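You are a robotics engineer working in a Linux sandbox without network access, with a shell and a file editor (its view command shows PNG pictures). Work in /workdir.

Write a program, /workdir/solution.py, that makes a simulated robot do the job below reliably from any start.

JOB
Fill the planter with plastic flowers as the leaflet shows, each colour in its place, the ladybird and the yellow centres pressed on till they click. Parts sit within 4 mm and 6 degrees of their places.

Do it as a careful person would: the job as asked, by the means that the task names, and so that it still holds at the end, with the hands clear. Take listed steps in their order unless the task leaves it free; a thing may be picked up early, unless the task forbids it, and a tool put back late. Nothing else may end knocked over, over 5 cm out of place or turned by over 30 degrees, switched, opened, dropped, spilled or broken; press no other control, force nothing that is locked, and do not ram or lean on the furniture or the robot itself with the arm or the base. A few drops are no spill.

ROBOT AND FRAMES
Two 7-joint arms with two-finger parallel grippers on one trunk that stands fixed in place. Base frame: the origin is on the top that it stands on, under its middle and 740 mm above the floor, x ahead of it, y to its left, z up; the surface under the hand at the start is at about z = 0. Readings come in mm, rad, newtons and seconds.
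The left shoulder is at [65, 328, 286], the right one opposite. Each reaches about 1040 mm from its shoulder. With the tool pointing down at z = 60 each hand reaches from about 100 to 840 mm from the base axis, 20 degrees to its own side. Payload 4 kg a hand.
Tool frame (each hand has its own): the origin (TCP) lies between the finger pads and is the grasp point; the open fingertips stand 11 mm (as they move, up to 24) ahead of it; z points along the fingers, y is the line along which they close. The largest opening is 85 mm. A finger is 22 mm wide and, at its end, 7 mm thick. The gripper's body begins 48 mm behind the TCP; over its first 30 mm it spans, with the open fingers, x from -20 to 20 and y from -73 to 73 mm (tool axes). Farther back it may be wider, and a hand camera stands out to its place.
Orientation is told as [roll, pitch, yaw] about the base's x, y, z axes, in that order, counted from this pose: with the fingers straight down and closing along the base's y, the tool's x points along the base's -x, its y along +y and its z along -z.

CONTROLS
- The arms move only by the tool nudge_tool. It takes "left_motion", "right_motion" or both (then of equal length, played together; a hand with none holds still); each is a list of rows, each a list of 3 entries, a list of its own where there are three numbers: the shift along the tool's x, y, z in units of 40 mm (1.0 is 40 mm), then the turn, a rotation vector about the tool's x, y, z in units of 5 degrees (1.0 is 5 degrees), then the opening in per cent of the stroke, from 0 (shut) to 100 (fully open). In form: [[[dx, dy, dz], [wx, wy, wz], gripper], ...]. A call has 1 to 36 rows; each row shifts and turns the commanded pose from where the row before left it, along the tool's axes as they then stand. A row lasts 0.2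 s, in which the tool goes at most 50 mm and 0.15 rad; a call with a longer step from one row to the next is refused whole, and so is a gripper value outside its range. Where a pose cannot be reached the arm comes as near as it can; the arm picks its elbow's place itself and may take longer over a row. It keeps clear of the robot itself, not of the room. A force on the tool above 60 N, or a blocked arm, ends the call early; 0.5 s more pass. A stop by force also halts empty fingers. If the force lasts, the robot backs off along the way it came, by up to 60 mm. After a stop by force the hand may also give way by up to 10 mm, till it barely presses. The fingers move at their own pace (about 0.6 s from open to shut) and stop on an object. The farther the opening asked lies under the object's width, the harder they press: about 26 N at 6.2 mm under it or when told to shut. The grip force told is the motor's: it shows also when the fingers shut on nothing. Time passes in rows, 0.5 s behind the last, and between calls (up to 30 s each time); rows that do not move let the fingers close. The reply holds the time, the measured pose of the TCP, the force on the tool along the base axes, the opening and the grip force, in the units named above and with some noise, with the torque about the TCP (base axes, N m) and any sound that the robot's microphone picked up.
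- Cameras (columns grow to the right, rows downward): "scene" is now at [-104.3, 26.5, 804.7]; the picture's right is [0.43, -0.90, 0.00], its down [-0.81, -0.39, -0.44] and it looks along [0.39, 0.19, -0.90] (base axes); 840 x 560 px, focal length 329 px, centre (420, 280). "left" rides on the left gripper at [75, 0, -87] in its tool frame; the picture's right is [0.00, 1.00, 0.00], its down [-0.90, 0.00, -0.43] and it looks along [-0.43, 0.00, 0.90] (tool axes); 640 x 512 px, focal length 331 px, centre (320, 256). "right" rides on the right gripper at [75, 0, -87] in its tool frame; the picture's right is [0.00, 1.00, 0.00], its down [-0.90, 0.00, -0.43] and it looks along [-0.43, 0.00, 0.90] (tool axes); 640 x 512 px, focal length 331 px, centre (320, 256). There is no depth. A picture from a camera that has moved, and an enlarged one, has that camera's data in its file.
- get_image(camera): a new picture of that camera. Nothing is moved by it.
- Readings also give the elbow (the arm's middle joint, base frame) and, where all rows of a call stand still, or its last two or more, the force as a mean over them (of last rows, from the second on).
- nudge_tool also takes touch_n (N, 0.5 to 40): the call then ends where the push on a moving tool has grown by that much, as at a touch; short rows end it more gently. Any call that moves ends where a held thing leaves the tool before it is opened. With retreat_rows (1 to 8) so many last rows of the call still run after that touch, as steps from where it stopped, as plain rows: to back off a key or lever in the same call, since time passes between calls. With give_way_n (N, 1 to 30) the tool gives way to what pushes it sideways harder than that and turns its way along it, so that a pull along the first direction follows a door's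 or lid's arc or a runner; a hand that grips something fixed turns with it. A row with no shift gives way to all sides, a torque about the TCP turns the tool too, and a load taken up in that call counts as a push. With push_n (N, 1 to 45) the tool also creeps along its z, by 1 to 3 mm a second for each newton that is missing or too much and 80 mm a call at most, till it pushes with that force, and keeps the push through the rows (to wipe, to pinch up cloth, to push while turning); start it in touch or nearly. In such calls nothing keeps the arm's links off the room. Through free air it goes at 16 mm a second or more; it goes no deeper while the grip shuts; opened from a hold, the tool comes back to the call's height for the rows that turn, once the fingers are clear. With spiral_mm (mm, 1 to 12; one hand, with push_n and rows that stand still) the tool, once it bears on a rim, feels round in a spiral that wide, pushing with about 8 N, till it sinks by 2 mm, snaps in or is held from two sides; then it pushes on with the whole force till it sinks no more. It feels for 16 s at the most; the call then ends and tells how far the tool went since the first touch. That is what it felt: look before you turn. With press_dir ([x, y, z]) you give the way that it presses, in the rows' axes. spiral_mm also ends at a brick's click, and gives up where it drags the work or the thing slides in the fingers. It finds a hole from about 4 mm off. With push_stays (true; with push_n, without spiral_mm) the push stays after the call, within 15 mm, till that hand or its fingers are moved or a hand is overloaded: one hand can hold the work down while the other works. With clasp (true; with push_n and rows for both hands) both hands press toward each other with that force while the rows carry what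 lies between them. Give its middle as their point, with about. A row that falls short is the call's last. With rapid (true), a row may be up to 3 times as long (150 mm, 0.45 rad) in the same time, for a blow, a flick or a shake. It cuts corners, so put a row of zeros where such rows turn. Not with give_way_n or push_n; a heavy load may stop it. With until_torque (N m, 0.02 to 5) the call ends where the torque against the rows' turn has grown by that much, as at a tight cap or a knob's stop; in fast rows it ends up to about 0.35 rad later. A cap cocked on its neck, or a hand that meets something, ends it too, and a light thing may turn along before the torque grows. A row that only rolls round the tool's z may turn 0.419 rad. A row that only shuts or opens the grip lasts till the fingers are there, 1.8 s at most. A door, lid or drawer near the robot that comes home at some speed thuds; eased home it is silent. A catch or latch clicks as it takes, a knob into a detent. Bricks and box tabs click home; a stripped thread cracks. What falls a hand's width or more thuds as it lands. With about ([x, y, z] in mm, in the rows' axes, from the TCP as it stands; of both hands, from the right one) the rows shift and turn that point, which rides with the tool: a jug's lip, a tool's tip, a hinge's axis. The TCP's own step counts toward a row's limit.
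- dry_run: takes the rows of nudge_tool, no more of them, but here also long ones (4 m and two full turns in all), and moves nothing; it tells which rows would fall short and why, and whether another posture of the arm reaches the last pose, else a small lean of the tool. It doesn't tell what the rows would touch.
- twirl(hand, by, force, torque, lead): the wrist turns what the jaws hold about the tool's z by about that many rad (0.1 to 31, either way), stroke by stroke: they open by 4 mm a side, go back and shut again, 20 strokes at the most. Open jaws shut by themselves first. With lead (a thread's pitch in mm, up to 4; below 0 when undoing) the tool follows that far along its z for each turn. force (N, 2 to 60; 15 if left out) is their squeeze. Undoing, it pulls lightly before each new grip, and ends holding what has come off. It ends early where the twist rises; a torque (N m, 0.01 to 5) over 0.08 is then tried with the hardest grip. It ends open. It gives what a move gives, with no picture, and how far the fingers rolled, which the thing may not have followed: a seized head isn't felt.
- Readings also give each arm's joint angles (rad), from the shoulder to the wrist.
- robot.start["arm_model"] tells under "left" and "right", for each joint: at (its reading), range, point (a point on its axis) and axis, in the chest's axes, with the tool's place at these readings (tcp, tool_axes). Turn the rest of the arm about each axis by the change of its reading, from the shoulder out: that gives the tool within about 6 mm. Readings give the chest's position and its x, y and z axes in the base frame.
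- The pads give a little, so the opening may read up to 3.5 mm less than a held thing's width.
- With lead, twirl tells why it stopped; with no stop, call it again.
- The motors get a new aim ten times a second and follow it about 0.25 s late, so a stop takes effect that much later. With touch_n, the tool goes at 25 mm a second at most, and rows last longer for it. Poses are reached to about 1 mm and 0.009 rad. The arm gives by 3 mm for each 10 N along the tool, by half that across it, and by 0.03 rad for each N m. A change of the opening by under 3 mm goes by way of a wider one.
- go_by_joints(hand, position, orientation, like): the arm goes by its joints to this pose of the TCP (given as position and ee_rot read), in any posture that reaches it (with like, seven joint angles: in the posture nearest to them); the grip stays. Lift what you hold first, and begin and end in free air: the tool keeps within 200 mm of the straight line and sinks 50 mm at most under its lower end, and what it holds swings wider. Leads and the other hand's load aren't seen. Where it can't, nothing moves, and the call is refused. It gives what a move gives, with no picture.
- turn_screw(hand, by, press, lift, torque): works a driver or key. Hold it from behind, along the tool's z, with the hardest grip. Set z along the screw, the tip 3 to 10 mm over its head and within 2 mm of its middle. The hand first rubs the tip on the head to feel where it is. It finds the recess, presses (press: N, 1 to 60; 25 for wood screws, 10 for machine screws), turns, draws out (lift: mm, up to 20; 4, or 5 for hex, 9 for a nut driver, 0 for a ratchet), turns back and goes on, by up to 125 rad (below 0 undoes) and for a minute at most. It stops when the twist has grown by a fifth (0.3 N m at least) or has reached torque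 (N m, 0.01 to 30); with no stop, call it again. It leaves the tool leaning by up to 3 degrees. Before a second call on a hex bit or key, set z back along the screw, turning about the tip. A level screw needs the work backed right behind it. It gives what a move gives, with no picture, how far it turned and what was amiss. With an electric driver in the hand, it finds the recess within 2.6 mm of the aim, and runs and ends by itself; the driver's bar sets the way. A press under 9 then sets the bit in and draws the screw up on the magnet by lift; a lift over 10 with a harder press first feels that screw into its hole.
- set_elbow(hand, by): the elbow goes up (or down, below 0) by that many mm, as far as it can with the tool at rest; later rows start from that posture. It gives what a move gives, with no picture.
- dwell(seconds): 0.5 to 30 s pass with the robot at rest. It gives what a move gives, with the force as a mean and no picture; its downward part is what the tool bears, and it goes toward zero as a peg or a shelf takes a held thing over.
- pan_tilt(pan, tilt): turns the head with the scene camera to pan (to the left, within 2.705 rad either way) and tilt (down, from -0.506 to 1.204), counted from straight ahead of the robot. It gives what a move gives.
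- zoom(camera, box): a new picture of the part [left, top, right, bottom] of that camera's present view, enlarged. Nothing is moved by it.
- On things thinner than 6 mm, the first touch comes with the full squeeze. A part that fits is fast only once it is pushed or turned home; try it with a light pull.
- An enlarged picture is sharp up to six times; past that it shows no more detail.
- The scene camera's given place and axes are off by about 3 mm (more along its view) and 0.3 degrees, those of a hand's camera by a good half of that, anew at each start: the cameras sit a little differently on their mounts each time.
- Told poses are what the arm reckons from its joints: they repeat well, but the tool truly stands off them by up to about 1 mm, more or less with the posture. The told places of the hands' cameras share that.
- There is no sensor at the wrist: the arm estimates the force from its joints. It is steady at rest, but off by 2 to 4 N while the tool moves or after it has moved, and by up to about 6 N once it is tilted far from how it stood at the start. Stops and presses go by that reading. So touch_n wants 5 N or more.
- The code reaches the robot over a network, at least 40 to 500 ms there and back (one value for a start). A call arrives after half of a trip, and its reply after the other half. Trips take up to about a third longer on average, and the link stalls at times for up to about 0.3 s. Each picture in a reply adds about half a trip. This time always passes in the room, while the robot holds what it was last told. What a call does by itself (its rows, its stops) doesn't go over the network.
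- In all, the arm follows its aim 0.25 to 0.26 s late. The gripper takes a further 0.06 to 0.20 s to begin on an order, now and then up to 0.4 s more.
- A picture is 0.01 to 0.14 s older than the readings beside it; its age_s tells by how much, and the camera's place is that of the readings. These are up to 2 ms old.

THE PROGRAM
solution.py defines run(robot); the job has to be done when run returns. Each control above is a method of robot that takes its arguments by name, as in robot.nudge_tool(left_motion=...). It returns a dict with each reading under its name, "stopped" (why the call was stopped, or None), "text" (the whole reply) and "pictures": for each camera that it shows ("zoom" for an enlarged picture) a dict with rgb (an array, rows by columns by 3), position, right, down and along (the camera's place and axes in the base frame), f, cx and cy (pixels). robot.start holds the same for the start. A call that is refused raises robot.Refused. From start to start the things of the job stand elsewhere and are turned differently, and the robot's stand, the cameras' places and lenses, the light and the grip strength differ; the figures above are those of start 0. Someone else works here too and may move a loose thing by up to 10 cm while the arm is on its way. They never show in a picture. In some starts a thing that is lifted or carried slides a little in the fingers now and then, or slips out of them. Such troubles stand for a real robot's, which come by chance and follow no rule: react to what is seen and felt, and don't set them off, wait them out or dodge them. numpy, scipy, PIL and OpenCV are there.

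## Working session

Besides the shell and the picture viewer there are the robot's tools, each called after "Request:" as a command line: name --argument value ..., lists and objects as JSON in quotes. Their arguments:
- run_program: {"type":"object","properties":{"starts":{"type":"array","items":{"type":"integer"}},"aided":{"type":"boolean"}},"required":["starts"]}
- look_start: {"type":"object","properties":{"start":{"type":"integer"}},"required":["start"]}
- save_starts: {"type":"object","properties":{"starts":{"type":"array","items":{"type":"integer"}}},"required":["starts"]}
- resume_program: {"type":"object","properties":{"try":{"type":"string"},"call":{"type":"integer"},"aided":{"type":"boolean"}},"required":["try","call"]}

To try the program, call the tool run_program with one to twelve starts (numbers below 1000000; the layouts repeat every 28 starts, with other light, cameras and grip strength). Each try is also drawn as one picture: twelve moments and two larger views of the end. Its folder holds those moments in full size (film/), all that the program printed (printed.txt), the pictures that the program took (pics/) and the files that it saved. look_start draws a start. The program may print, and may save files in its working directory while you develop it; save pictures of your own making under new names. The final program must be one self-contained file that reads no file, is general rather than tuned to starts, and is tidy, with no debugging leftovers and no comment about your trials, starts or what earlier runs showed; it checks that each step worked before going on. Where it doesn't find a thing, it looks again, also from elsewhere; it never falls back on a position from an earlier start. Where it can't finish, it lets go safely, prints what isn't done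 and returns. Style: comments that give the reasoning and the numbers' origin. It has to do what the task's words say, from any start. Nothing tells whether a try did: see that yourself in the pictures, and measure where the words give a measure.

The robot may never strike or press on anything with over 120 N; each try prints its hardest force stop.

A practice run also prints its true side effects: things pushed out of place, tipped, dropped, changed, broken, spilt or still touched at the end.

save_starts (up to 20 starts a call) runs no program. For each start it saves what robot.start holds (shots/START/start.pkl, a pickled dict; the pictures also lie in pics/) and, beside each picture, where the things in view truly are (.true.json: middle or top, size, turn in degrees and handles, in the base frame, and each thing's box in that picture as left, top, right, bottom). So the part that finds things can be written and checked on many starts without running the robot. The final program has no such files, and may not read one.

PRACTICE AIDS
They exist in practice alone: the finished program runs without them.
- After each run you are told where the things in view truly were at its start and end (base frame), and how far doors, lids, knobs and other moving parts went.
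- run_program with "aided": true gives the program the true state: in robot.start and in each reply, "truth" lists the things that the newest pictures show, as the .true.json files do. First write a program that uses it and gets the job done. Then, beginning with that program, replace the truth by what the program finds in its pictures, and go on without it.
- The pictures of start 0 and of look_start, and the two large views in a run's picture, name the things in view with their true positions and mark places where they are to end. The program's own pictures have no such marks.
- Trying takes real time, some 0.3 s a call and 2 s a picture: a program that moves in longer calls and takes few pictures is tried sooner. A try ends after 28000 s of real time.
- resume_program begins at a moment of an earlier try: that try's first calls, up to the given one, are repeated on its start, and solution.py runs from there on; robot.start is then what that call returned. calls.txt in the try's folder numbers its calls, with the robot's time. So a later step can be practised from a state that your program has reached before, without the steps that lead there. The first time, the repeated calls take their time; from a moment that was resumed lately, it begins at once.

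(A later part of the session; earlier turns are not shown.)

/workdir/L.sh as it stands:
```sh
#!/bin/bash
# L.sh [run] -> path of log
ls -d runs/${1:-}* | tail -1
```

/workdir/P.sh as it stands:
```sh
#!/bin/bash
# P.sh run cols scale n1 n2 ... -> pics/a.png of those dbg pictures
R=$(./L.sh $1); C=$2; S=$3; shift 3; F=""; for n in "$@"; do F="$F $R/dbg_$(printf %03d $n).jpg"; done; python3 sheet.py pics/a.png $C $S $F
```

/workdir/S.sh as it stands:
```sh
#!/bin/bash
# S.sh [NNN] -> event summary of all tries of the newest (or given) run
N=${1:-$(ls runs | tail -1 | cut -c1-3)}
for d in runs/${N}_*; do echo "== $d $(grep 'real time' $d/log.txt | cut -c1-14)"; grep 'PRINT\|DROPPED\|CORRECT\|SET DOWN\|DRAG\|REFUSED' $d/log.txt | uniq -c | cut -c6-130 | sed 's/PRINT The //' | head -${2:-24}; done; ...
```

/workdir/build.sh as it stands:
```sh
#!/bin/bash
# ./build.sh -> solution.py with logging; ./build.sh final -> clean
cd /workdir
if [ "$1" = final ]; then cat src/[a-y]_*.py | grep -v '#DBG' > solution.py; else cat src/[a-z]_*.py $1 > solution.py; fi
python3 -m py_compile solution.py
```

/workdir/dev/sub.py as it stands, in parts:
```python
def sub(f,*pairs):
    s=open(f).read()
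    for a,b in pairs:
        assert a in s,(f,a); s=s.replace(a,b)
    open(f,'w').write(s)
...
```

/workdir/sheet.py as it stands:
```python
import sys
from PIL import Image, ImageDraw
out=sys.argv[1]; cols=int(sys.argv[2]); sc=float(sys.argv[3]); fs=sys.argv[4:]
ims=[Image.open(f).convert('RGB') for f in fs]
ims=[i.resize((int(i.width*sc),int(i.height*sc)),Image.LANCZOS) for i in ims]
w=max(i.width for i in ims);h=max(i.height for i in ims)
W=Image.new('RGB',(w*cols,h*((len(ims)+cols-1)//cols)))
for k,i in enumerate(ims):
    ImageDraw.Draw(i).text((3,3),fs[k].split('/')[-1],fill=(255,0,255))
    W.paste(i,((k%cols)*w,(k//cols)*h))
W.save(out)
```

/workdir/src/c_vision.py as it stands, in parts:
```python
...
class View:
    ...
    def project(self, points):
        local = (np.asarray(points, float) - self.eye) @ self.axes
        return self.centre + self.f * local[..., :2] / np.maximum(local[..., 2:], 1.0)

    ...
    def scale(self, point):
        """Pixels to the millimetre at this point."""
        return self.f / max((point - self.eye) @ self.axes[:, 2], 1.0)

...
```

View /workdir/pics/a.png

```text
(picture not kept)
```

```bash
cd /workdir && cat src/c_vision.py
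```

```text
# ---------------------------------------------------------------- pictures

# Pictures are scaled so that the table top gets this colour. Hue (degrees) and strength
# are then taken in the plane (log red/green, log blue/green) about the colour of white
# plastic. Each entry gives the hue sector that a colour fills and its least strength.
TABLE_RGB = np.array([170.0, 153.0, 120.0])
NEUTRAL = (0.05, -0.12)
HUES = {"red": (-22, 17, 0.55), "pink": (17, 48, 0.25), "purple": (48, 100, 0.24),
        "blue": (105, 160, 0.2), "teal": (160, 205, 0.3), "green": (210, 258, 0.4),
        "yellow": (260, 292, 0.42), "orange": (292, 338, 0.55)}


class View:
    """One picture with its camera. `mount` corrects the camera's told place and axes."""

    def __init__(self, picture, mount=np.zeros(6)):
        self.rgb = np.asarray(picture["rgb"], np.float32)
        self.f = picture["f"]
        self.centre = np.array([picture["cx"], picture["cy"]]) - 0.5
        self.size = np.array(self.rgb.shape[1::-1])
        axes = np.array([picture["right"], picture["down"], picture["along"]]).T
        self.told = pose_of(picture["position"], Rotation.from_matrix(axes).as_matrix())
        self.remount(mount)
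        self.gain = np.ones(3, np.float32)
        self.hidden = np.zeros(self.rgb.shape[:2], np.uint8)
        self._tints = None

    def remount(self, mount):
        camera = self.told @ pose_of(mount[:3], turn(mount[3:]))
        self.eye, self.axes = camera[:3, 3], camera[:3, :3]

    def project(self, points):
        local = (np.asarray(points, float) - self.eye) @ self.axes
        return self.centre + self.f * local[..., :2] / np.maximum(local[..., 2:], 1.0)

    def on_level(self, pixels, z):
        """Where the rays through these pixels meet the height z."""
        flat = (np.asarray(pixels, float) - self.centre) / self.f
        rays = flat @ self.axes[:, :2].T + self.axes[:, 2]
        return self.eye + rays * (z - self.eye[2]) / np.minimum(rays[..., 2:], -1e-3)

    def scale(self, point):
        """Pixels to the millimetre at this point."""
        return self.f / max((point - self.eye) @ self.axes[:, 2], 1.0)

    def contains(self, pixels):
        return ((pixels >= 1) & (pixels <= self.size - 2)).all(axis=-1)

    def shows(self, pixels):
        return self.contains(pixels) & (pick(self.hidden, pixels) == 0)

    def frames(self, pieces, pose):
        """Whether the body is in the picture; a scrap of outline at its border fits anything."""
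        return self.contains(self.project(carry(pose, np.vstack(pieces)))).mean() > 0.85

    def cover(self, pieces, pose=np.eye(4), grow=0.0):
        """Mask of what these convex pieces cover, widened by `grow` mm."""
        mask = np.zeros(self.rgb.shape[:2], np.uint8)
        for piece in pieces:
            points = carry(pose, piece)
            if ((points - self.eye) @ self.axes[:, 2]).min() > 10:
                hull = cv2.convexHull(self.project(points).round().astype(np.int32))
                cv2.fillConvexPoly(mask, hull, 1)
                if grow:
                    width = int(2 * grow * self.scale(points.mean(axis=0)))
                    cv2.polylines(mask, [hull], True, 1, min(max(width, 1), 250))
        return mask

    def hide(self, pieces, pose):
        self.hidden |= self.cover(pieces, pose, 0.6)

    def balance(self, table_points):
        """Evens out exposure and colour cast, given points where the table is bare."""
        pixels = self.project(table_points)
        found = pick(self.rgb, pixels[self.shows(pixels)]) + 4
        warmth = np.log(found[:, 0] / found[:, 2])
        found = found[(warmth > -0.02) & (warmth < 0.75) & (found[:, 1] > 55)]
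        if len(found) > 30:
            self.gain = (TABLE_RGB / np.median(found, axis=0)).astype(np.float32)
            self._tints = None

    def tints(self):
        """Per pixel: log red/green, log blue/green, log brightness against the table."""
        if self._tints is None:
            logs = np.log((cv2.GaussianBlur(self.rgb, (0, 0), 0.7) + 4) * self.gain)
            self._tints = np.dstack([logs[..., 0] - logs[..., 1], logs[..., 2] - logs[..., 1],
                                     logs.max(axis=2) - math.log(TABLE_RGB[0])])
        return self._tints

    def colour(self, name):
        tints = self.tints()
        a, b, light = tints[..., 0] - NEUTRAL[0], tints[..., 1] - NEUTRAL[1], tints[..., 2]
        strength = np.hypot(a, b)
        if name == "white":
            mask = (b - a > -0.08) & (strength < 0.3) & (light > -0.4)
        elif name == "greenish":  # a glossy stem seen end on mirrors what is under it
            mask = tints[..., :2].max(axis=2) < -0.08
        else:
            low, high, least = HUES[name]
            hue = np.degrees(np.arctan2(b, a))
            mask = ((hue - low) % 360 < high - low) & (strength > least) & (light > -1.7)
        return (mask & (self.hidden == 0)).astype(np.uint8)


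def pick(image, pixels):
    """The nearest pixels' values; beyond the border, the border's."""
    columns = np.clip(np.rint(pixels[..., 0]), 0, image.shape[1] - 1).astype(int)
    rows = np.clip(np.rint(pixels[..., 1]), 0, image.shape[0] - 1).astype(int)
    return image[rows, columns]


def sample(image, pixels):
    """Interpolated values for a two-dimensional array of pixels."""
    pixels = np.asarray(pixels, np.float32)
    return cv2.remap(np.asarray(image, np.float32), pixels[..., 0], pixels[..., 1],
                     cv2.INTER_LINEAR, borderMode=cv2.BORDER_REPLICATE)


def disc(radius):
    side = 2 * max(int(round(radius)), 1) + 1
    return cv2.getStructuringElement(cv2.MORPH_ELLIPSE, (side, side))


def blobs(mask, least):
    """The pixels of each connected patch with at least so many of them, largest first."""
    count, labels, stats, _ = cv2.connectedComponentsWithStats(mask, connectivity=4)
    for label in sorted(range(1, count), key=lambda k: -stats[k, 4]):
        x, y, w, h, area = stats[label]
        if area >= least:
            yield np.argwhere(labels[y:y + h, x:x + w] == label)[:, ::-1] + [x, y]


# ---------------------------------------------------------------- outline fitting

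def outline(view, pieces, pose, spacing):
    """Points of a body (its own frame) on its outline, and their normals in the picture."""
    hulls = []
    for piece in pieces:
        pixels = view.project(carry(pose, piece))
        order = cv2.convexHull(pixels.astype(np.float32), returnPoints=False)[:, 0]
        order = np.append(order, order[0])
        edges = np.diff(pixels[order], axis=0)
        lengths = np.maximum(np.hypot(*edges.T), 1e-6)
        normals = edges[:, ::-1] * [1, -1] / lengths[:, None]
        hulls.append((piece[order], lengths, normals, (pixels[order[:-1]] * normals).sum(axis=1)))
    step = spacing * view.scale(pose[:3, 3])
    all_points, all_normals = [], []
    for index, (corners, lengths, normals, _) in enumerate(hulls):
        marks = np.append(0, np.cumsum(lengths))
        along = np.arange(step / 2, marks[-1], step)
        points = np.column_stack([np.interp(along, marks, column) for column in corners.T])
        normals = normals[np.searchsorted(marks, along) - 1]
        beyond = view.project(carry(pose, points)) + normals * step / 2
        keep = view.shows(beyond) & view.shows(beyond - normals * step)
        for other, (_, _, sides, offsets) in enumerate(hulls):
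            if other != index:
                keep &= (beyond @ sides.T - offsets).max(axis=1) > 0
        all_points.append(points[keep])
        all_normals.append(normals[keep])
    return np.vstack(all_points), np.vstack(all_normals)


def likeness(view, pieces, pose):
    """How much each pixel looks like the body rather than like what surrounds it (0 to 1).
    The colours are learnt from the picture itself, so light and background do not matter."""
    inside = (view.cover(pieces, pose) > 0) & (view.hidden == 0)
    around = (view.cover(pieces, pose, 7) > 0) & ~inside
    cells = np.clip((view.tints() + [1.6, 1.6, 2.4]) / [0.05, 0.05, 0.2], 0, [63, 63, 15])
    cells = cells.astype(np.int32) @ np.array([64 * 16, 16, 1], np.int32)
    shares = []
    for region in (inside, around):
        counts = np.bincount(cells[region], minlength=64 * 64 * 16).reshape(64, 64, 16)
        counts = cv2.GaussianBlur(counts.astype(np.float32), (0, 0), 0.7)
        shares.append(counts.ravel() / max(region.sum(), 1))
    return (shares[0] / (shares[0] + shares[1] + 1e-6))[cells].astype(np.float32)


def step_across(profiles, band):
    """At each place along the profiles, the mean of `band` values before it less that after it."""
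    sums = np.cumsum(profiles, axis=1)
    return (2 * sums[:, band:-band] - sums[:, :-2 * band] - sums[:, 2 * band:]) / band


def find_edges(view, inside, pixels, normals, reach, scale, pale):
    """Along each normal, how far off (px) the body ends, and how clearly (0 to 1)."""
    band = max(int(1.2 * scale), 2)
    steps = np.arange(-int(reach * scale) - band - 1, int(reach * scale) + band + 2)
    lines = pixels[:, None] + normals[:, None] * steps[:, None]
    drop, places = step_across(sample(inside, lines), band), steps[band:-band] + 0.5
    if pale:
        # The sides of a white part mirror the table, so its edge shows only by being sharp.
        fine = max(band // 3, 1)
        along = normals[:, None, ::-1] * [1, -1]
        logs = np.log(sum(sample(view.rgb, lines + k * along) for k in (-1.5, 0, 1.5)) + 24)
        sharp = (step_across(logs, fine)[:, band - fine:fine - band]
                 - step_across(logs, band) * fine / band)
        sharp = np.linalg.norm(sharp, axis=2)
        drop = 0.2 * drop + sharp / (sharp + 0.08)
    best = np.argmax(drop - 0.15 * np.abs(places) / places[-1], axis=1)
    # The colour classes say which edge it is; the colour's steepest change says where.
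    change = np.square(np.diff(sample(view.rgb, lines), axis=1)).sum(axis=2)
    near = np.abs(places - places[best, None]) <= max(0.3 * scale, 1.5)
    weights = np.square(change[:, band:band + len(places)]) * near + 1e-6 * near
    return (weights * places).sum(axis=1) / weights.sum(axis=1), drop[np.arange(len(best)), best]


def fit(views, pieces, pose, doubt, colour=None, reach=4.0, above=-np.inf, spacing=1.0,
        axes=np.eye(3), pivot=np.zeros(3), pale=False, slack=0.6):
    """Moves a body until its outline lies on the edges in all the views.

    `doubt` is how far the first guess may be off: three shifts and three turns along
    `axes`, about its point `pivot`. Only the body above the height `above` is used.
    Returns the pose and the share of the outline that found its edge within `slack` mm."""
    doubt = np.kron(np.eye(2), axes) * doubt
    moved, share = np.zeros(6), 0.0
    for span in (reach, reach, max(reach / 2, 2.5 * slack), 2.5 * slack, 2 * slack):
        slopes, gaps, clarity, limits = [], [], [], []
        for view in views:
            points, normals = outline(view, pieces, pose, spacing)
            keep = points[:, 2] > above
            if keep.sum() < 6:
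                continue
            points, normals = carry(pose, points[keep]), normals[keep]
            pixels, scale = view.project(points), view.scale(points.mean(axis=0))
            inside = view.colour(colour) if colour else likeness(view, pieces, pose)
            gap, clear = find_edges(view, inside, pixels, normals, span, scale, pale)
            slope = np.column_stack([((view.project(points + 0.1 * axis) - pixels) * normals)
                                     .sum(axis=1) for axis in np.eye(3)]) * 10 / scale
            slopes.append(np.hstack([slope, np.cross(points - carry(pose, pivot), slope)]))
            gaps.append(gap / scale)
            clarity.append(clear)
            limits.append(np.full(len(gap), slack + 1.0 / scale))
        if not slopes:
            return pose, 0.0
        slopes, gaps = np.vstack(slopes) @ doubt, np.concatenate(gaps)
        clear = np.concatenate(clarity) > 0.3
        step = np.zeros(6)
        for width in (span, span / 2, span / 4, span / 4):
            # Neighbouring edge points err together, so each counts as good to 0.5 mm only.
            weights = clear / (1 + ((gaps - slopes @ step) / width) ** 2) ** 2 / 0.5 ** 2
            step = np.linalg.solve(slopes.T * weights @ slopes + np.eye(6),
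                                   slopes.T * weights @ gaps - moved)
        moved += step
        share = float(np.mean(clear & (np.abs(gaps - slopes @ step) < np.concatenate(limits))))
        step = doubt @ step
        pose = pose_of(carry(pose, pivot) + step[:3], turn(step[3:]) @ pose[:3, :3]) @ pose_of(-pivot)
    return pose, share
```

```bash
cd /workdir && python3 - <<'E'
exec(open('/workdir/dev/sub.py').read())
sub('src/c_vision.py',('''            if ((points - self.eye) @ self.axes[:, 2]).min() > 10:
                hull = cv2.convexHull(self.project(points).round().astype(np.int32))
                cv2.fillConvexPoly(mask, hull, 1)
                if grow:
                    width = int(2 * grow * self.scale(points.mean(axis=0)))
                    cv2.polylines(mask, [hull], True, 1, min(max(width, 1), 250))
''','''            depth = (points - self.eye) @ self.axes[:, 2:] - 10
            ahead = depth[:, 0] > 0
            if not ahead.any():
                continue
            # What reaches behind the camera is cut off just before it.
            shares = depth[ahead, None] / (depth[ahead, None] - depth[~ahead])
            cuts = points[ahead, None] * (1 - shares) + points[~ahead] * shares
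            pixels = self.project(np.vstack([points[ahead], cuts.reshape(-1, 3)]))
            hull = cv2.convexHull(pixels.round().astype(np.int32))
            cv2.fillConvexPoly(mask, hull, 1)
            if grow:
                width = int(2 * grow * self.scale(points[ahead].mean(axis=0)))
                cv2.polylines(mask, [hull], True, 1, min(max(width, 1), 250))
'''))
E
cat dev/sub.py; awk '/^#90 /,/^#98 /' runs/031_start12/log.txt | grep -v '^  \. ' | cut -c1-150 | head -50; awk '/^#168 /,/^#174 /' runs/031_start27/log.txt | grep -v '^  \. ' | cut -c1-150 | head -40; ./P.sh 031_start12 4 0.5 91 92 94 95 96 97; cp pics/a.png pics/b.png; ./P.sh 031_start27 4 0.5 167 168 170 171 172
```

```text
def sub(f,*pairs):
    s=open(f).read()
    for a,b in pairs:
        assert a in s,(f,a); s=s.replace(a,b)
    open(f,'w').write(s)
def between(f,a,b,new):
    s=open(f).read(); i=s.index(a); j=s.index(b,i) if b else len(s); open(f,'w').write(s[:i]+new+s[j:])
#90 placed leaf collar [308.73 180.07  69.44] yaw -90.8 tilt 0.0 share 0.97
   off [-0.07 -0.77 -0.56] yaw -0.6 tilt 0.0 trust 0.97
===== teal leaf collar of flower 3 1 cpu 52 real 412
#91 sight leaf collar [446.24 342.55  -0.11] yaw 39.5 tilt 0.0 share 0.99
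choose right [-23.  15.] cost 6.0
#92 sight leaf collar [446.57 342.82  -0.21] yaw 39.5 tilt 0.0 share 0.98
grip [ 5.53  0.   30.59] 20.3
#93 hold leaf collar [446.45 343.11  -1.2 ] yaw 38.8 tilt 0.5 share 0.97
#94 hold leaf collar [346.12  24.36 181.52] yaw 89.9 tilt 2.0 share 1.00
   in hand [1.56 0.06 0.59] yaw 0.3 tilt 1.2 slid 1.9 share 1.00 20.3
#95 planter  [298.91  60.21   0.  ] yaw -90.1 tilt 0.0 share 1.00
#96 tip tall stem [308.76  60.28  12.  ] yaw 0.0 tilt 0.0 share 1.00
#97 hold leaf collar [307.84  60.71 160.42] yaw 89.9 tilt 0.8 share 1.00
   in hand [1.41 0.02 0.46] yaw 0.4 tilt 1.2 slid 0.2 share 1.00 20.3
lowered: short 67.4  touch [0.7 0.2]
lowered: short 67.2  touch [-0.4 -0.4]
lowered: short 67.6  touch [0.5 1.5]
lowered: short 67.3  touch [ 0.1 -1. ]
lowered: short 67.5  touch [0.3 0.2]
lowered: short 67.2  touch [-0.8 -0.4]
lowered: short 67.5  touch [ 0.6 -0.3]
lowered: short 55.6  touch [-1.5  0.5]
lowered: short 55.6  touch [-0.1  2.2]
lowered: short 55.9  touch [0.6 1.4]
lowered: short 55.9  touch [1.5 0.1]
lowered: short 56.1  touch [ 1.1 -1.1]
lowered: short 56.2  touch [ 0.1 -2.1]
lowered: short 55.9  touch [-0.9 -1.5]
lowered: short 56.0  touch [-1.5  0.4]
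pressed 8 {'spiral_mm': 4} short 48.5 
lowered: short 48.2  touch [-2.9  2.4]
PRINT The teal leaf collar of flower 3: it would not go in. [1]
===== teal leaf collar of flower 3 2 cpu 55 real 502
SET DOWN [420.02  51.99   0.03] yaw 59.8 tilt 0.0 [16. 14.]
#98 sight leaf collar [420.71  55.27  -0.17] yaw 59.7 tilt 0.0 share 0.99
#168 hold head [202.76  61.9  181.96] yaw -1.1 tilt 0.5 share 0.81
   in hand [0.15 1.32 1.08] yaw -0.2 tilt 1.1 slid 2.2 share 0.81 47.6
#169 planter  [203.33  92.93   0.  ] yaw -0.9 tilt 0.0 share 1.00
#170 tip tall stem [203.7  102.04  12.  ] yaw 0.0 tilt 0.0 share 1.00
#171 hold head [203.16  95.11 163.45] yaw -5.8 tilt 2.8 share 0.75
   in hand [-0.43 -3.31  3.96] yaw -4.9 tilt 1.5 slid 7.5 share 0.75 46.9
#172 hold head [203.8   99.84 161.07] yaw -0.9 tilt 0.9 share 0.78
   in hand [-0.49 -3.41  3.82] yaw -4.7 tilt 1.3 slid 0.3 share 0.78 46.9
lowered: short 24.1  touch [ 0.3 -0.4]
lowered: short 24.3  touch [0.5 0.4]
lowered: short 24.6  touch [-0.3  1.4]
lowered: short 24.5  touch [-0.  -0.9]
lowered: short 24.3  touch [0.4 0.5]
lowered: short 24.3  touch [-0.8 -1.1]
lowered: short 24.4  touch [ 0.3 -0.5]
lowered: short 24.4  touch [-0.6  1. ]
lowered: short 24.4  touch [-0.   1.4]
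lowered: short 24.5  touch [0.7 1.1]
lowered: short 24.3  touch [2.  0.2]
lowered: short 24.4  touch [ 0.8 -1.4]
lowered: short 24.2  touch [-0.3 -1.4]
lowered: short 24.4  touch [-0.9 -1.2]
lowered: short 24.4  touch [-1.3 -0. ]
pressed 8 {'spiral_mm': 4} short 24.1 
lowered: short 24.5  touch [-0.6  1.9]
PRINT The purple head of flower 3: it would not go in. [3]
===== purple head of flower 3 3 cpu 97 real 974
SET DOWN [195.88 212.     0.48] yaw -5.9 tilt 1.0 [14. -1.]
   fallen [(np.float64(1.68), 0, 0), (np.float64(1.55), 180, 0), (np.float64(1.47), 2, -1), (np.float64(1.36), 10, -3)] overlap 0.84
#173 examine head [196.59 207.47  -0.01] yaw -7.0 tilt 0.0 share 0.83
#174 examine head [196.59 207.47  -0.01] yaw -7.0 tilt 0.0 share 0.83
```

View /workdir/pics/b.png

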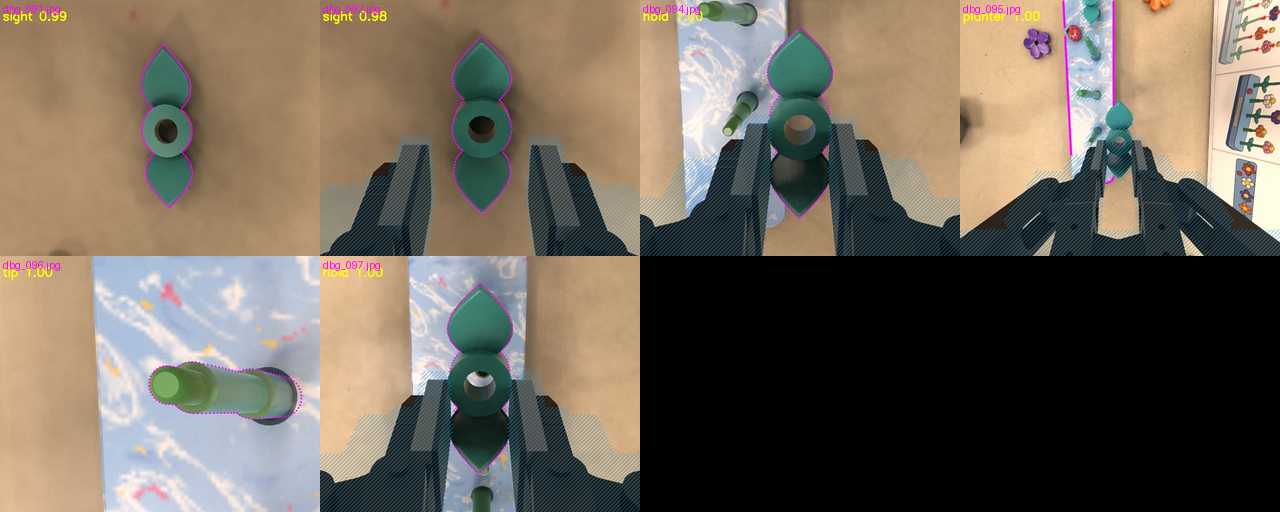

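View /workdir/pics/a.png

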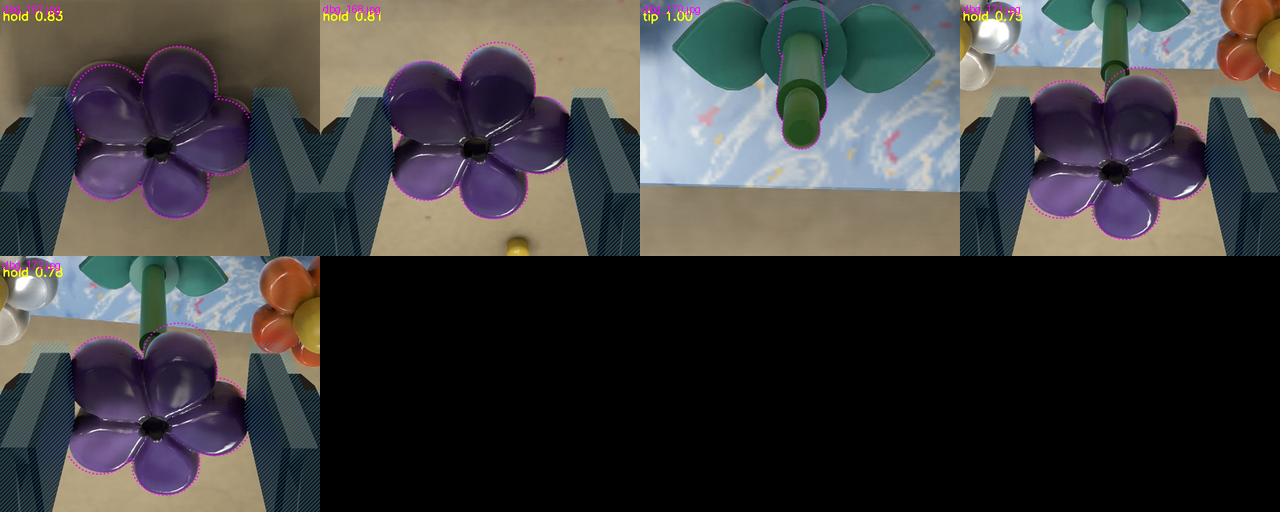

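```bash
cd /workdir && ./build.sh
```

```text
(no output)
```

Request:
run_program --starts '[7,6,5,8,9,11]' --aided true

```text
start 7: the program ran to its end; ended at 1456 s after 840 calls; force stops 0; side effects: none; picture: runs/032_start7/film.png
truly, at the start (base frame, mm): marbled planter middle [246.0, 31.0, 24.0], turned 171.0 degrees; tall stem middle [440.0, -215.0, 78.0], turned -94.0 degrees; flower head middle [221.0, 178.0, 6.0], turned 167.0 degrees; leaf collar middle [333.0, 145.0, 7.0], turned 84.0 degrees; short stem middle [435.0, -306.0, 58.0], turned -94.0 degrees; flower head middle [311.0, -163.0, 6.0], turned 78.0 degrees; tall stem middle [438.0, -261.0, 78.0], turned -94.0 degrees; flower head middle [222.0, 288.0, 6.0], turned -23.0 degrees; leaf collar middle [565.0, 173.0, 7.0], turned 13.0 degrees; short stem middle [443.0, -169.0, 58.0], turned -94.0 degrees; flower head middle [427.0, 349.0, 6.0], turned -1.0 degrees; tall stem middle [432.0, -352.0, 78.0], turned -94.0 degrees; flower head middle [197.0, 384.0, 6.0], turned 46.0 degrees; leaf collar middle [453.0, 199.0, 7.0], turned -169.0 degrees; flower centre middle [273.0, -82.0, 7.0], turned 122.0 degrees; flower centre middle [542.0, -399.0, 7.0], turned 100.0 degrees
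truly, at the end (base frame, mm): marbled planter middle [246.0, 31.0, 24.0], turned 171.0 degrees; tall stem middle [363.0, 2.0, 84.0], turned -88.0 degrees; flower head middle [361.0, 2.0, 143.0], turned 171.0 degrees; leaf collar middle [364.0, 2.0, 77.0], turned -10.0 degrees; short stem middle [186.0, 30.0, 64.0], turned -88.0 degrees; flower head middle [306.0, 13.0, 103.0], turned 27.0 degrees; tall stem middle [245.0, 21.0, 84.0], turned -43.0 degrees; flower head middle [246.0, 20.0, 143.0], turned -47.0 degrees; leaf collar middle [126.0, 40.0, 77.0], turned 171.0 degrees; flower head middle [187.0, 29.0, 103.0], turned -45.0 degrees; flower head middle [124.0, 40.0, 143.0], turned 170.0 degrees; leaf collar middle [244.0, 21.0, 77.0], turned 171.0 degrees; flower centre middle [304.0, 11.0, 116.0], turned -126.0 degrees; flower centre middle [245.0, 21.0, 156.0], turned 165.0 degrees; flower centre middle [186.0, 30.0, 116.0], turned 160.0 degrees; flower centre middle [126.0, 40.0, 156.0], turned 53.0 degrees
The planter is finished.

start 6: the program ran to its end; ended at 1833 s after 1037 calls; force stops 0; side effects: none; picture: runs/032_start6/film.png
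truly, at the start (base frame, mm): marbled planter middle [274.0, 17.0, 24.0], turned -8.0 degrees; tall stem middle [537.0, -241.0, 78.0], turned -94.0 degrees; flower head middle [433.0, 472.0, 6.0], turned 57.0 degrees; leaf collar middle [380.0, 246.0, 7.0], turned 51.0 degrees; short stem middle [532.0, -333.0, 58.0], turned -94.0 degrees; flower head middle [174.0, 422.0, 6.0], turned -139.0 degrees; tall stem middle [534.0, -287.0, 78.0], turned -94.0 degrees; flower head middle [263.0, 359.0, 6.0], turned -84.0 degrees; leaf collar middle [300.0, 178.0, 7.0], turned -112.0 degrees; short stem middle [540.0, -195.0, 58.0], turned -94.0 degrees; flower head middle [218.0, 141.0, 6.0], turned -116.0 degrees; tall stem middle [529.0, -379.0, 78.0], turned -94.0 degrees; flower head middle [483.0, 378.0, 6.0], turned 136.0 degrees; leaf collar middle [588.0, 430.0, 7.0], turned 38.0 degrees; flower centre middle [466.0, -98.0, 7.0], turned 50.0 degrees; flower centre middle [378.0, -211.0, 7.0], turned -54.0 degrees
truly, at the end (base frame, mm): marbled planter middle [248.0, 66.0, 24.0], turned -6.0 degrees; tall stem middle [129.0, 89.0, 84.0], turned -100.0 degrees; flower head middle [131.0, 89.0, 143.0], turned -6.0 degrees; leaf collar middle [248.0, 76.0, 77.0], turned -7.0 degrees; short stem middle [308.0, 70.0, 64.0], turned -69.0 degrees; flower head middle [190.0, 80.0, 103.0], turned -79.0 degrees; tall stem middle [248.0, 76.0, 84.0], turned -24.0 degrees; flower head middle [249.0, 74.0, 143.0], turned -79.0 degrees; leaf collar middle [129.0, 89.0, 77.0], turned -6.0 degrees; short stem middle [189.0, 82.0, 64.0], turned 67.0 degrees; flower head middle [306.0, 71.0, 103.0], turned 138.0 degrees; tall stem middle [368.0, 63.0, 84.0], turned -159.0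 degrees; flower head middle [369.0, 65.0, 143.0], turned 66.0 degrees; leaf collar middle [368.0, 63.0, 77.0], turned -6.0 degrees; flower centre middle [129.0, 89.0, 156.0], turned 104.0 degrees; flower centre middle [248.0, 76.0, 156.0], turned -15.0 degrees
The planter is finished.

start 5: the program ran to its end; ended at 1240 s after 776 calls; force stops 0; side effects: none; picture: runs/032_start5/film.png
truly, at the start (base frame, mm): marbled planter middle [310.0, -21.0, 24.0], turned -90.0 degrees; tall stem middle [442.0, -237.0, 78.0], turned -106.0 degrees; flower head middle [293.0, 188.0, 6.0], turned -107.0 degrees; leaf collar middle [477.0, 116.0, 7.0], turned -77.0 degrees; short stem middle [418.0, -326.0, 58.0], turned -106.0 degrees; flower head middle [113.0, 147.0, 6.0], turned -18.0 degrees; tall stem middle [430.0, -281.0, 78.0], turned -106.0 degrees; flower head middle [224.0, 72.0, 6.0], turned -110.0 degrees; leaf collar middle [219.0, 352.0, 7.0], turned 81.0 degrees; short stem middle [455.0, -193.0, 58.0], turned -106.0 degrees; flower head middle [441.0, 311.0, 6.0], turned -101.0 degrees; tall stem middle [405.0, -370.0, 78.0], turned -106.0 degrees; flower head middle [441.0, -78.0, 6.0], turned 128.0 degrees; leaf collar middle [402.0, 136.0, 7.0], turned -4.0 degrees; flower centre middle [430.0, 52.0, 7.0], turned 79.0 degrees; flower centre middle [183.0, -73.0, 7.0], turned 180.0 degrees
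truly, at the end (base frame, mm): marbled planter middle [310.0, -21.0, 24.0], turned -90.0 degrees; tall stem middle [320.0, 99.0, 84.0], turned -150.0 degrees; flower head middle [319.0, 100.0, 143.0], turned 125.0 degrees; leaf collar middle [319.0, -21.0, 77.0], turned -90.0 degrees; short stem middle [319.0, -81.0, 64.0], turned -15.0 degrees; flower head middle [321.0, 41.0, 103.0], turned 53.0 degrees; tall stem middle [319.0, -21.0, 84.0], turned -60.0 degrees; flower head middle [320.0, -19.0, 143.0], turned 54.0 degrees; leaf collar middle [319.0, -141.0, 77.0], turned 90.0 degrees; short stem middle [320.0, 39.0, 64.0], turned -166.0 degrees; flower head middle [319.0, -84.0, 103.0], turned -91.0 degrees; tall stem middle [319.0, -141.0, 84.0], turned -46.0 degrees; flower head middle [317.0, -139.0, 143.0], turned 125.0 degrees; leaf collar middle [320.0, 99.0, 77.0], turned 90.0 degrees; flower centre middle [319.0, -21.0, 156.0], turned 79.0 degrees; flower centre middle [320.0, 99.0, 156.0], turned -120.0 degrees
The planter is finished.

start 8: the program ran to its end; ended at 1151 s after 824 calls; force stops 0; side effects: none; picture: runs/032_start8/film.png
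truly, at the start (base frame, mm): marbled planter middle [311.0, 63.0, 24.0], turned -93.0 degrees; tall stem middle [432.0, -203.0, 78.0], turned -102.0 degrees; flower head middle [478.0, 243.0, 6.0], turned 1.0 degrees; leaf collar middle [391.0, -9.0, 7.0], turned -93.0 degrees; short stem middle [413.0, -292.0, 58.0], turned -102.0 degrees; flower head middle [194.0, 337.0, 6.0], turned -35.0 degrees; tall stem middle [423.0, -247.0, 78.0], turned -102.0 degrees; flower head middle [285.0, 324.0, 6.0], turned -39.0 degrees; leaf collar middle [490.0, 158.0, 7.0], turned 49.0 degrees; short stem middle [442.0, -158.0, 58.0], turned -102.0 degrees; flower head middle [643.0, 356.0, 6.0], turned -108.0 degrees; tall stem middle [403.0, -337.0, 78.0], turned -102.0 degrees; flower head middle [144.0, 200.0, 6.0], turned 108.0 degrees; leaf collar middle [307.0, 247.0, 7.0], turned -1.0 degrees; flower centre middle [547.0, -226.0, 7.0], turned -42.0 degrees; flower centre middle [398.0, 101.0, 7.0], turned 15.0 degrees
truly, at the end (base frame, mm): marbled planter middle [312.0, 63.0, 24.0], turned -93.0 degrees; tall stem middle [328.0, 183.0, 84.0], turned -165.0 degrees; flower head middle [329.0, 185.0, 143.0], turned 50.0 degrees; leaf collar middle [328.0, 182.0, 77.0], turned -93.0 degrees; short stem middle [318.0, 3.0, 64.0], turned -150.0 degrees; flower head middle [327.0, 123.0, 103.0], turned -21.0 degrees; tall stem middle [322.0, 63.0, 84.0], turned -61.0 degrees; flower head middle [322.0, 61.0, 143.0], turned -93.0 degrees; leaf collar middle [315.0, -57.0, 77.0], turned 87.0 degrees; short stem middle [325.0, 123.0, 64.0], turned -15.0 degrees; flower head middle [320.0, 5.0, 103.0], turned 51.0 degrees; tall stem middle [315.0, -57.0, 84.0],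 turned -45.0 degrees; flower head middle [316.0, -55.0, 143.0], turned 50.0 degrees; leaf collar middle [322.0, 63.0, 77.0], turned 87.0 degrees; flower centre middle [322.0, 63.0, 156.0], turned 15.0 degrees; flower centre middle [325.0, 123.0, 116.0], turned 71.0 degrees
The planter is finished.

start 9: the program ran to its end; ended at 1534 s after 840 calls; force stops 0; side effects: none; picture: runs/032_start9/film.png
truly, at the start (base frame, mm): marbled planter middle [221.0, -91.0, 24.0], turned 176.0 degrees; tall stem middle [500.0, -309.0, 78.0], turned -90.0 degrees; flower head middle [256.0, 258.0, 6.0], turned -154.0 degrees; leaf collar middle [365.0, 124.0, 7.0], turned 86.0 degrees; short stem middle [500.0, -401.0, 58.0], turned -90.0 degrees; flower head middle [244.0, 148.0, 6.0], turned 79.0 degrees; tall stem middle [500.0, -355.0, 78.0], turned -90.0 degrees; flower head middle [541.0, 333.0, 6.0], turned 80.0 degrees; leaf collar middle [205.0, 63.0, 7.0], turned -176.0 degrees; short stem middle [500.0, -263.0, 58.0], turned -90.0 degrees; flower head middle [308.0, 34.0, 6.0], turned 164.0 degrees; tall stem middle [500.0, -447.0, 78.0], turned -90.0 degrees; flower head middle [513.0, -97.0, 6.0], turned -166.0 degrees; leaf collar middle [462.0, 193.0, 7.0], turned -84.0 degrees; flower centre middle [343.0, -370.0, 7.0], turned 126.0 degrees; flower centre middle [141.0, -236.0, 7.0], turned 37.0 degrees
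truly, at the end (base frame, mm): marbled planter middle [222.0, -91.0, 24.0], turned 176.0 degrees; tall stem middle [340.0, -108.0, 84.0], turned -94.0 degrees; flower head middle [256.0, 258.0, 6.0], turned -154.0 degrees; leaf collar middle [365.0, 124.0, 7.0], turned 86.0 degrees; short stem middle [161.0, -96.0, 64.0], turned -79.0 degrees; flower head middle [244.0, 148.0, 6.0], turned 79.0 degrees; tall stem middle [500.0, -355.0, 78.0], turned -90.0 degrees; flower head middle [541.0, 333.0, 6.0], turned 80.0 degrees; leaf collar middle [205.0, 63.0, 7.0], turned -176.0 degrees; short stem middle [281.0, -104.0, 64.0], turned -94.0 degrees; flower head middle [308.0, 34.0, 6.0], turned 164.0 degrees; tall stem middle [500.0, -447.0, 78.0], turned -90.0 degrees; flower head middle [513.0, -97.0, 6.0], turned -166.0 degrees; leaf collar middle [462.0, 193.0, 7.0], turned -84.0 degrees; flower centre middle [343.0, -370.0, 7.0], turned 126.0 degrees; flower centre middle [141.0, -236.0, 7.0], turned 37.0 degrees
Not done: green tall stem of flower 3, green tall stem of flower 5, teal leaf collar of fl

start 11: the program ran to its end; ended at 1900 s after 1119 calls; force stops 0; side effects: none; picture: runs/032_start11/film.png
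truly, at the start (base frame, mm): marbled planter middle [156.0, 133.0, 24.0], turned 173.0 degrees; tall stem middle [459.0, -200.0, 78.0], turned -55.0 degrees; flower head middle [364.0, 260.0, 6.0], turned -53.0 degrees; leaf collar middle [297.0, 521.0, 7.0], turned -142.0 degrees; short stem middle [511.0, -275.0, 58.0], turned -55.0 degrees; flower head middle [383.0, 507.0, 6.0], turned -36.0 degrees; tall stem middle [485.0, -237.0, 78.0], turned -55.0 degrees; flower head middle [405.0, 357.0, 6.0], turned -90.0 degrees; leaf collar middle [493.0, 455.0, 7.0], turned -8.0 degrees; short stem middle [432.0, -162.0, 58.0], turned -55.0 degrees; flower head middle [227.0, 386.0, 6.0], turned -113.0 degrees; tall stem middle [538.0, -313.0, 78.0], turned -55.0 degrees; flower head middle [388.0, 425.0, 6.0], turned -180.0 degrees; leaf collar middle [417.0, 177.0, 7.0], turned -45.0 degrees; flower centre middle [187.0, -50.0, 7.0], turned 47.0 degrees; flower centre middle [270.0, -222.0, 7.0], turned -127.0 degrees
truly, at the end (base frame, mm): marbled planter middle [156.0, 133.0, 24.0], turned 173.0 degrees; tall stem middle [274.0, 109.0, 84.0], turned 56.0 degrees; flower head middle [276.0, 108.0, 143.0], turned -44.0 degrees; leaf collar middle [154.0, 123.0, 77.0], turned 173.0 degrees; short stem middle [95.0, 130.0, 64.0], turned 58.0 degrees; flower head middle [214.0, 113.0, 103.0], turned -115.0 degrees; tall stem middle [155.0, 123.0, 84.0], turned -1.0 degrees; flower head middle [156.0, 125.0, 143.0], turned 29.0 degrees; leaf collar middle [36.0, 137.0, 77.0], turned -7.0 degrees; short stem middle [214.0, 115.0, 64.0], turned 58.0 degrees; flower head middle [97.0, 129.0, 103.0], turned -43.0 degrees; tall stem middle [36.0, 138.0, 84.0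], turned 27.0 degrees; flower head middle [37.0, 136.0, 143.0], turned -44.0 degrees; leaf collar middle [274.0, 109.0, 77.0], turned 173.0 degrees; flower centre middle [214.0, 115.0, 116.0], turned 10.0 degrees; flower centre middle [36.0, 138.0, 156.0], turned -42.0 degrees
The planter is finished.
```

```bash
cd /workdir && ./S.sh 032 16
```

```text
== runs/032_start11 real time 1321
 1 SET DOWN [388.01 163.99   0.02] yaw -150.0 tilt 0.1 [-123.   -0.]
 1 SET DOWN [387.99 164.01   0.02] yaw -150.0 tilt 0.1 [-123.    0.]
 1 pink head of flower 5: the left arm did not arrive (stopped (left hand): the held thing left the tool; the comma
 1 DROPPED [345.79 236.55 214.06] yaw -56.1 tilt 0.5
 1 SET DOWN [260. 324.   0.] yaw 155.6 tilt 0.0 [-114.  -48.]
 1 SET DOWN [387.99  93.8   24.31] yaw -0.1 tilt 90.0 [-119.  -48.]
 1 SET DOWN [211.99   3.99   0.06] yaw 155.7 tilt 0.1 [  4. -23.]
 1 SET DOWN [196.   4.   0.] yaw 168.1 tilt 0.0 [-61. -48.]
 1 pink head of flower 5: it is no longer between the pads. [2]
 1 SET DOWN [180.   4.   0.] yaw 167.0 tilt 0.0 [80. -0.]
 1 SET DOWN [180.02   4.01   0.03] yaw 14.9 tilt 0.2 [10. -0.]
 1 planter is finished. [3]
== runs/032_start5 real time 938.
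 1 red head of flower 1: the right arm did not arrive (stopped in row 3 (right hand): the held thing left the tool;
 1 DROPPED [292.95 189.67  29.01] yaw -33.5 tilt 0.1
 1 planter is finished. [2]
== runs/032_start6 real time 1321
 1 PRINT Getting ready: the planter has been moved. [1]
 1 green short stem of flower 2: it is not to be seen in its seat. [2]
 1 green tall stem of flower 5: the right arm did not arrive (stopped (right hand): the held thing left the tool; t
 1 DROPPED [384.03  47.26 181.82] yaw 51.6 tilt 0.6
 1 SET DOWN [133.64  -8.02   6.  ] yaw -120.0 tilt 90.0 [-64. -40.]
 1 green tall stem of flower 5: it would not go in. [4]
 1 SET DOWN [195.3  -44.4    0.06] yaw 119.9 tilt 0.6 [  7. -25.]
 1 SET DOWN [370.43 311.86   6.  ] yaw -60.1 tilt 90.0 [-39.  15.]
 1 SET DOWN [196.   -44.06   0.  ] yaw 179.9 tilt 0.0 [-41. -35.]
 1 white head of flower 2: it is not to be seen in its seat. [5]
 1 planter is finished. [6]
== runs/032_start7 real time 1031
 1 red ladybird: it is no longer where it was seen. [1]
 1 DRAG left [ 95. -20.] [-27.5   47.63   0.  ] True
 1 teal leaf collar of flower 5: the fingers could not get at it. [2]
 1 planter is finished. [3]
== runs/032_start8 real time 934.
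 1 DRAG left [16.  0.] [27.5  47.63  0.  ] True
 1 teal leaf collar of flower 1: the fingers could not get at it. [1]
 1 DRAG right [ 8. -5.] [-55.  -0.   0.] True
 1 teal leaf collar of flower 3: the fingers could not get at it. [2]
 1 planter is finished. [3]
== runs/032_start9 real time 1073
 1 green tall stem of flower 3: it is no longer where it was seen. [1]
 1 green tall stem of flower 3: it is no longer where it was seen. [2]
 1 green tall stem of flower 3: it is no longer where it was seen. [3]
 1 green tall stem of flower 3: it is no longer where it was seen. [4]
 1 green tall stem of flower 3: it is no longer where it was seen. [5]
 1 green tall stem of flower 3: it is no longer where it was seen. [6]
 1 green tall stem of flower 3: it is no longer where it was seen. [7]
 1 green tall stem of flower 3: it is no longer where it was seen. [8]
 1 green tall stem of flower 3: it is no longer where it was seen. [9]
 1 green tall stem of flower 3: it is no longer where it was seen. [10]
 1 green tall stem of flower 3: it is no longer where it was seen. [11]
 1 green tall stem of flower 3: it is no longer where it was seen. [12]
 1 green tall stem of flower 3: it is no longer where it was seen. [13]
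 1 green tall stem of flower 3: it is no longer where it was seen. [14]
 1 green tall stem of flower 3: it is no longer where it was seen. [15]
 1 green tall stem of flower 3: it is no longer where it was seen. [16]
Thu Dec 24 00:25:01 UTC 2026
```

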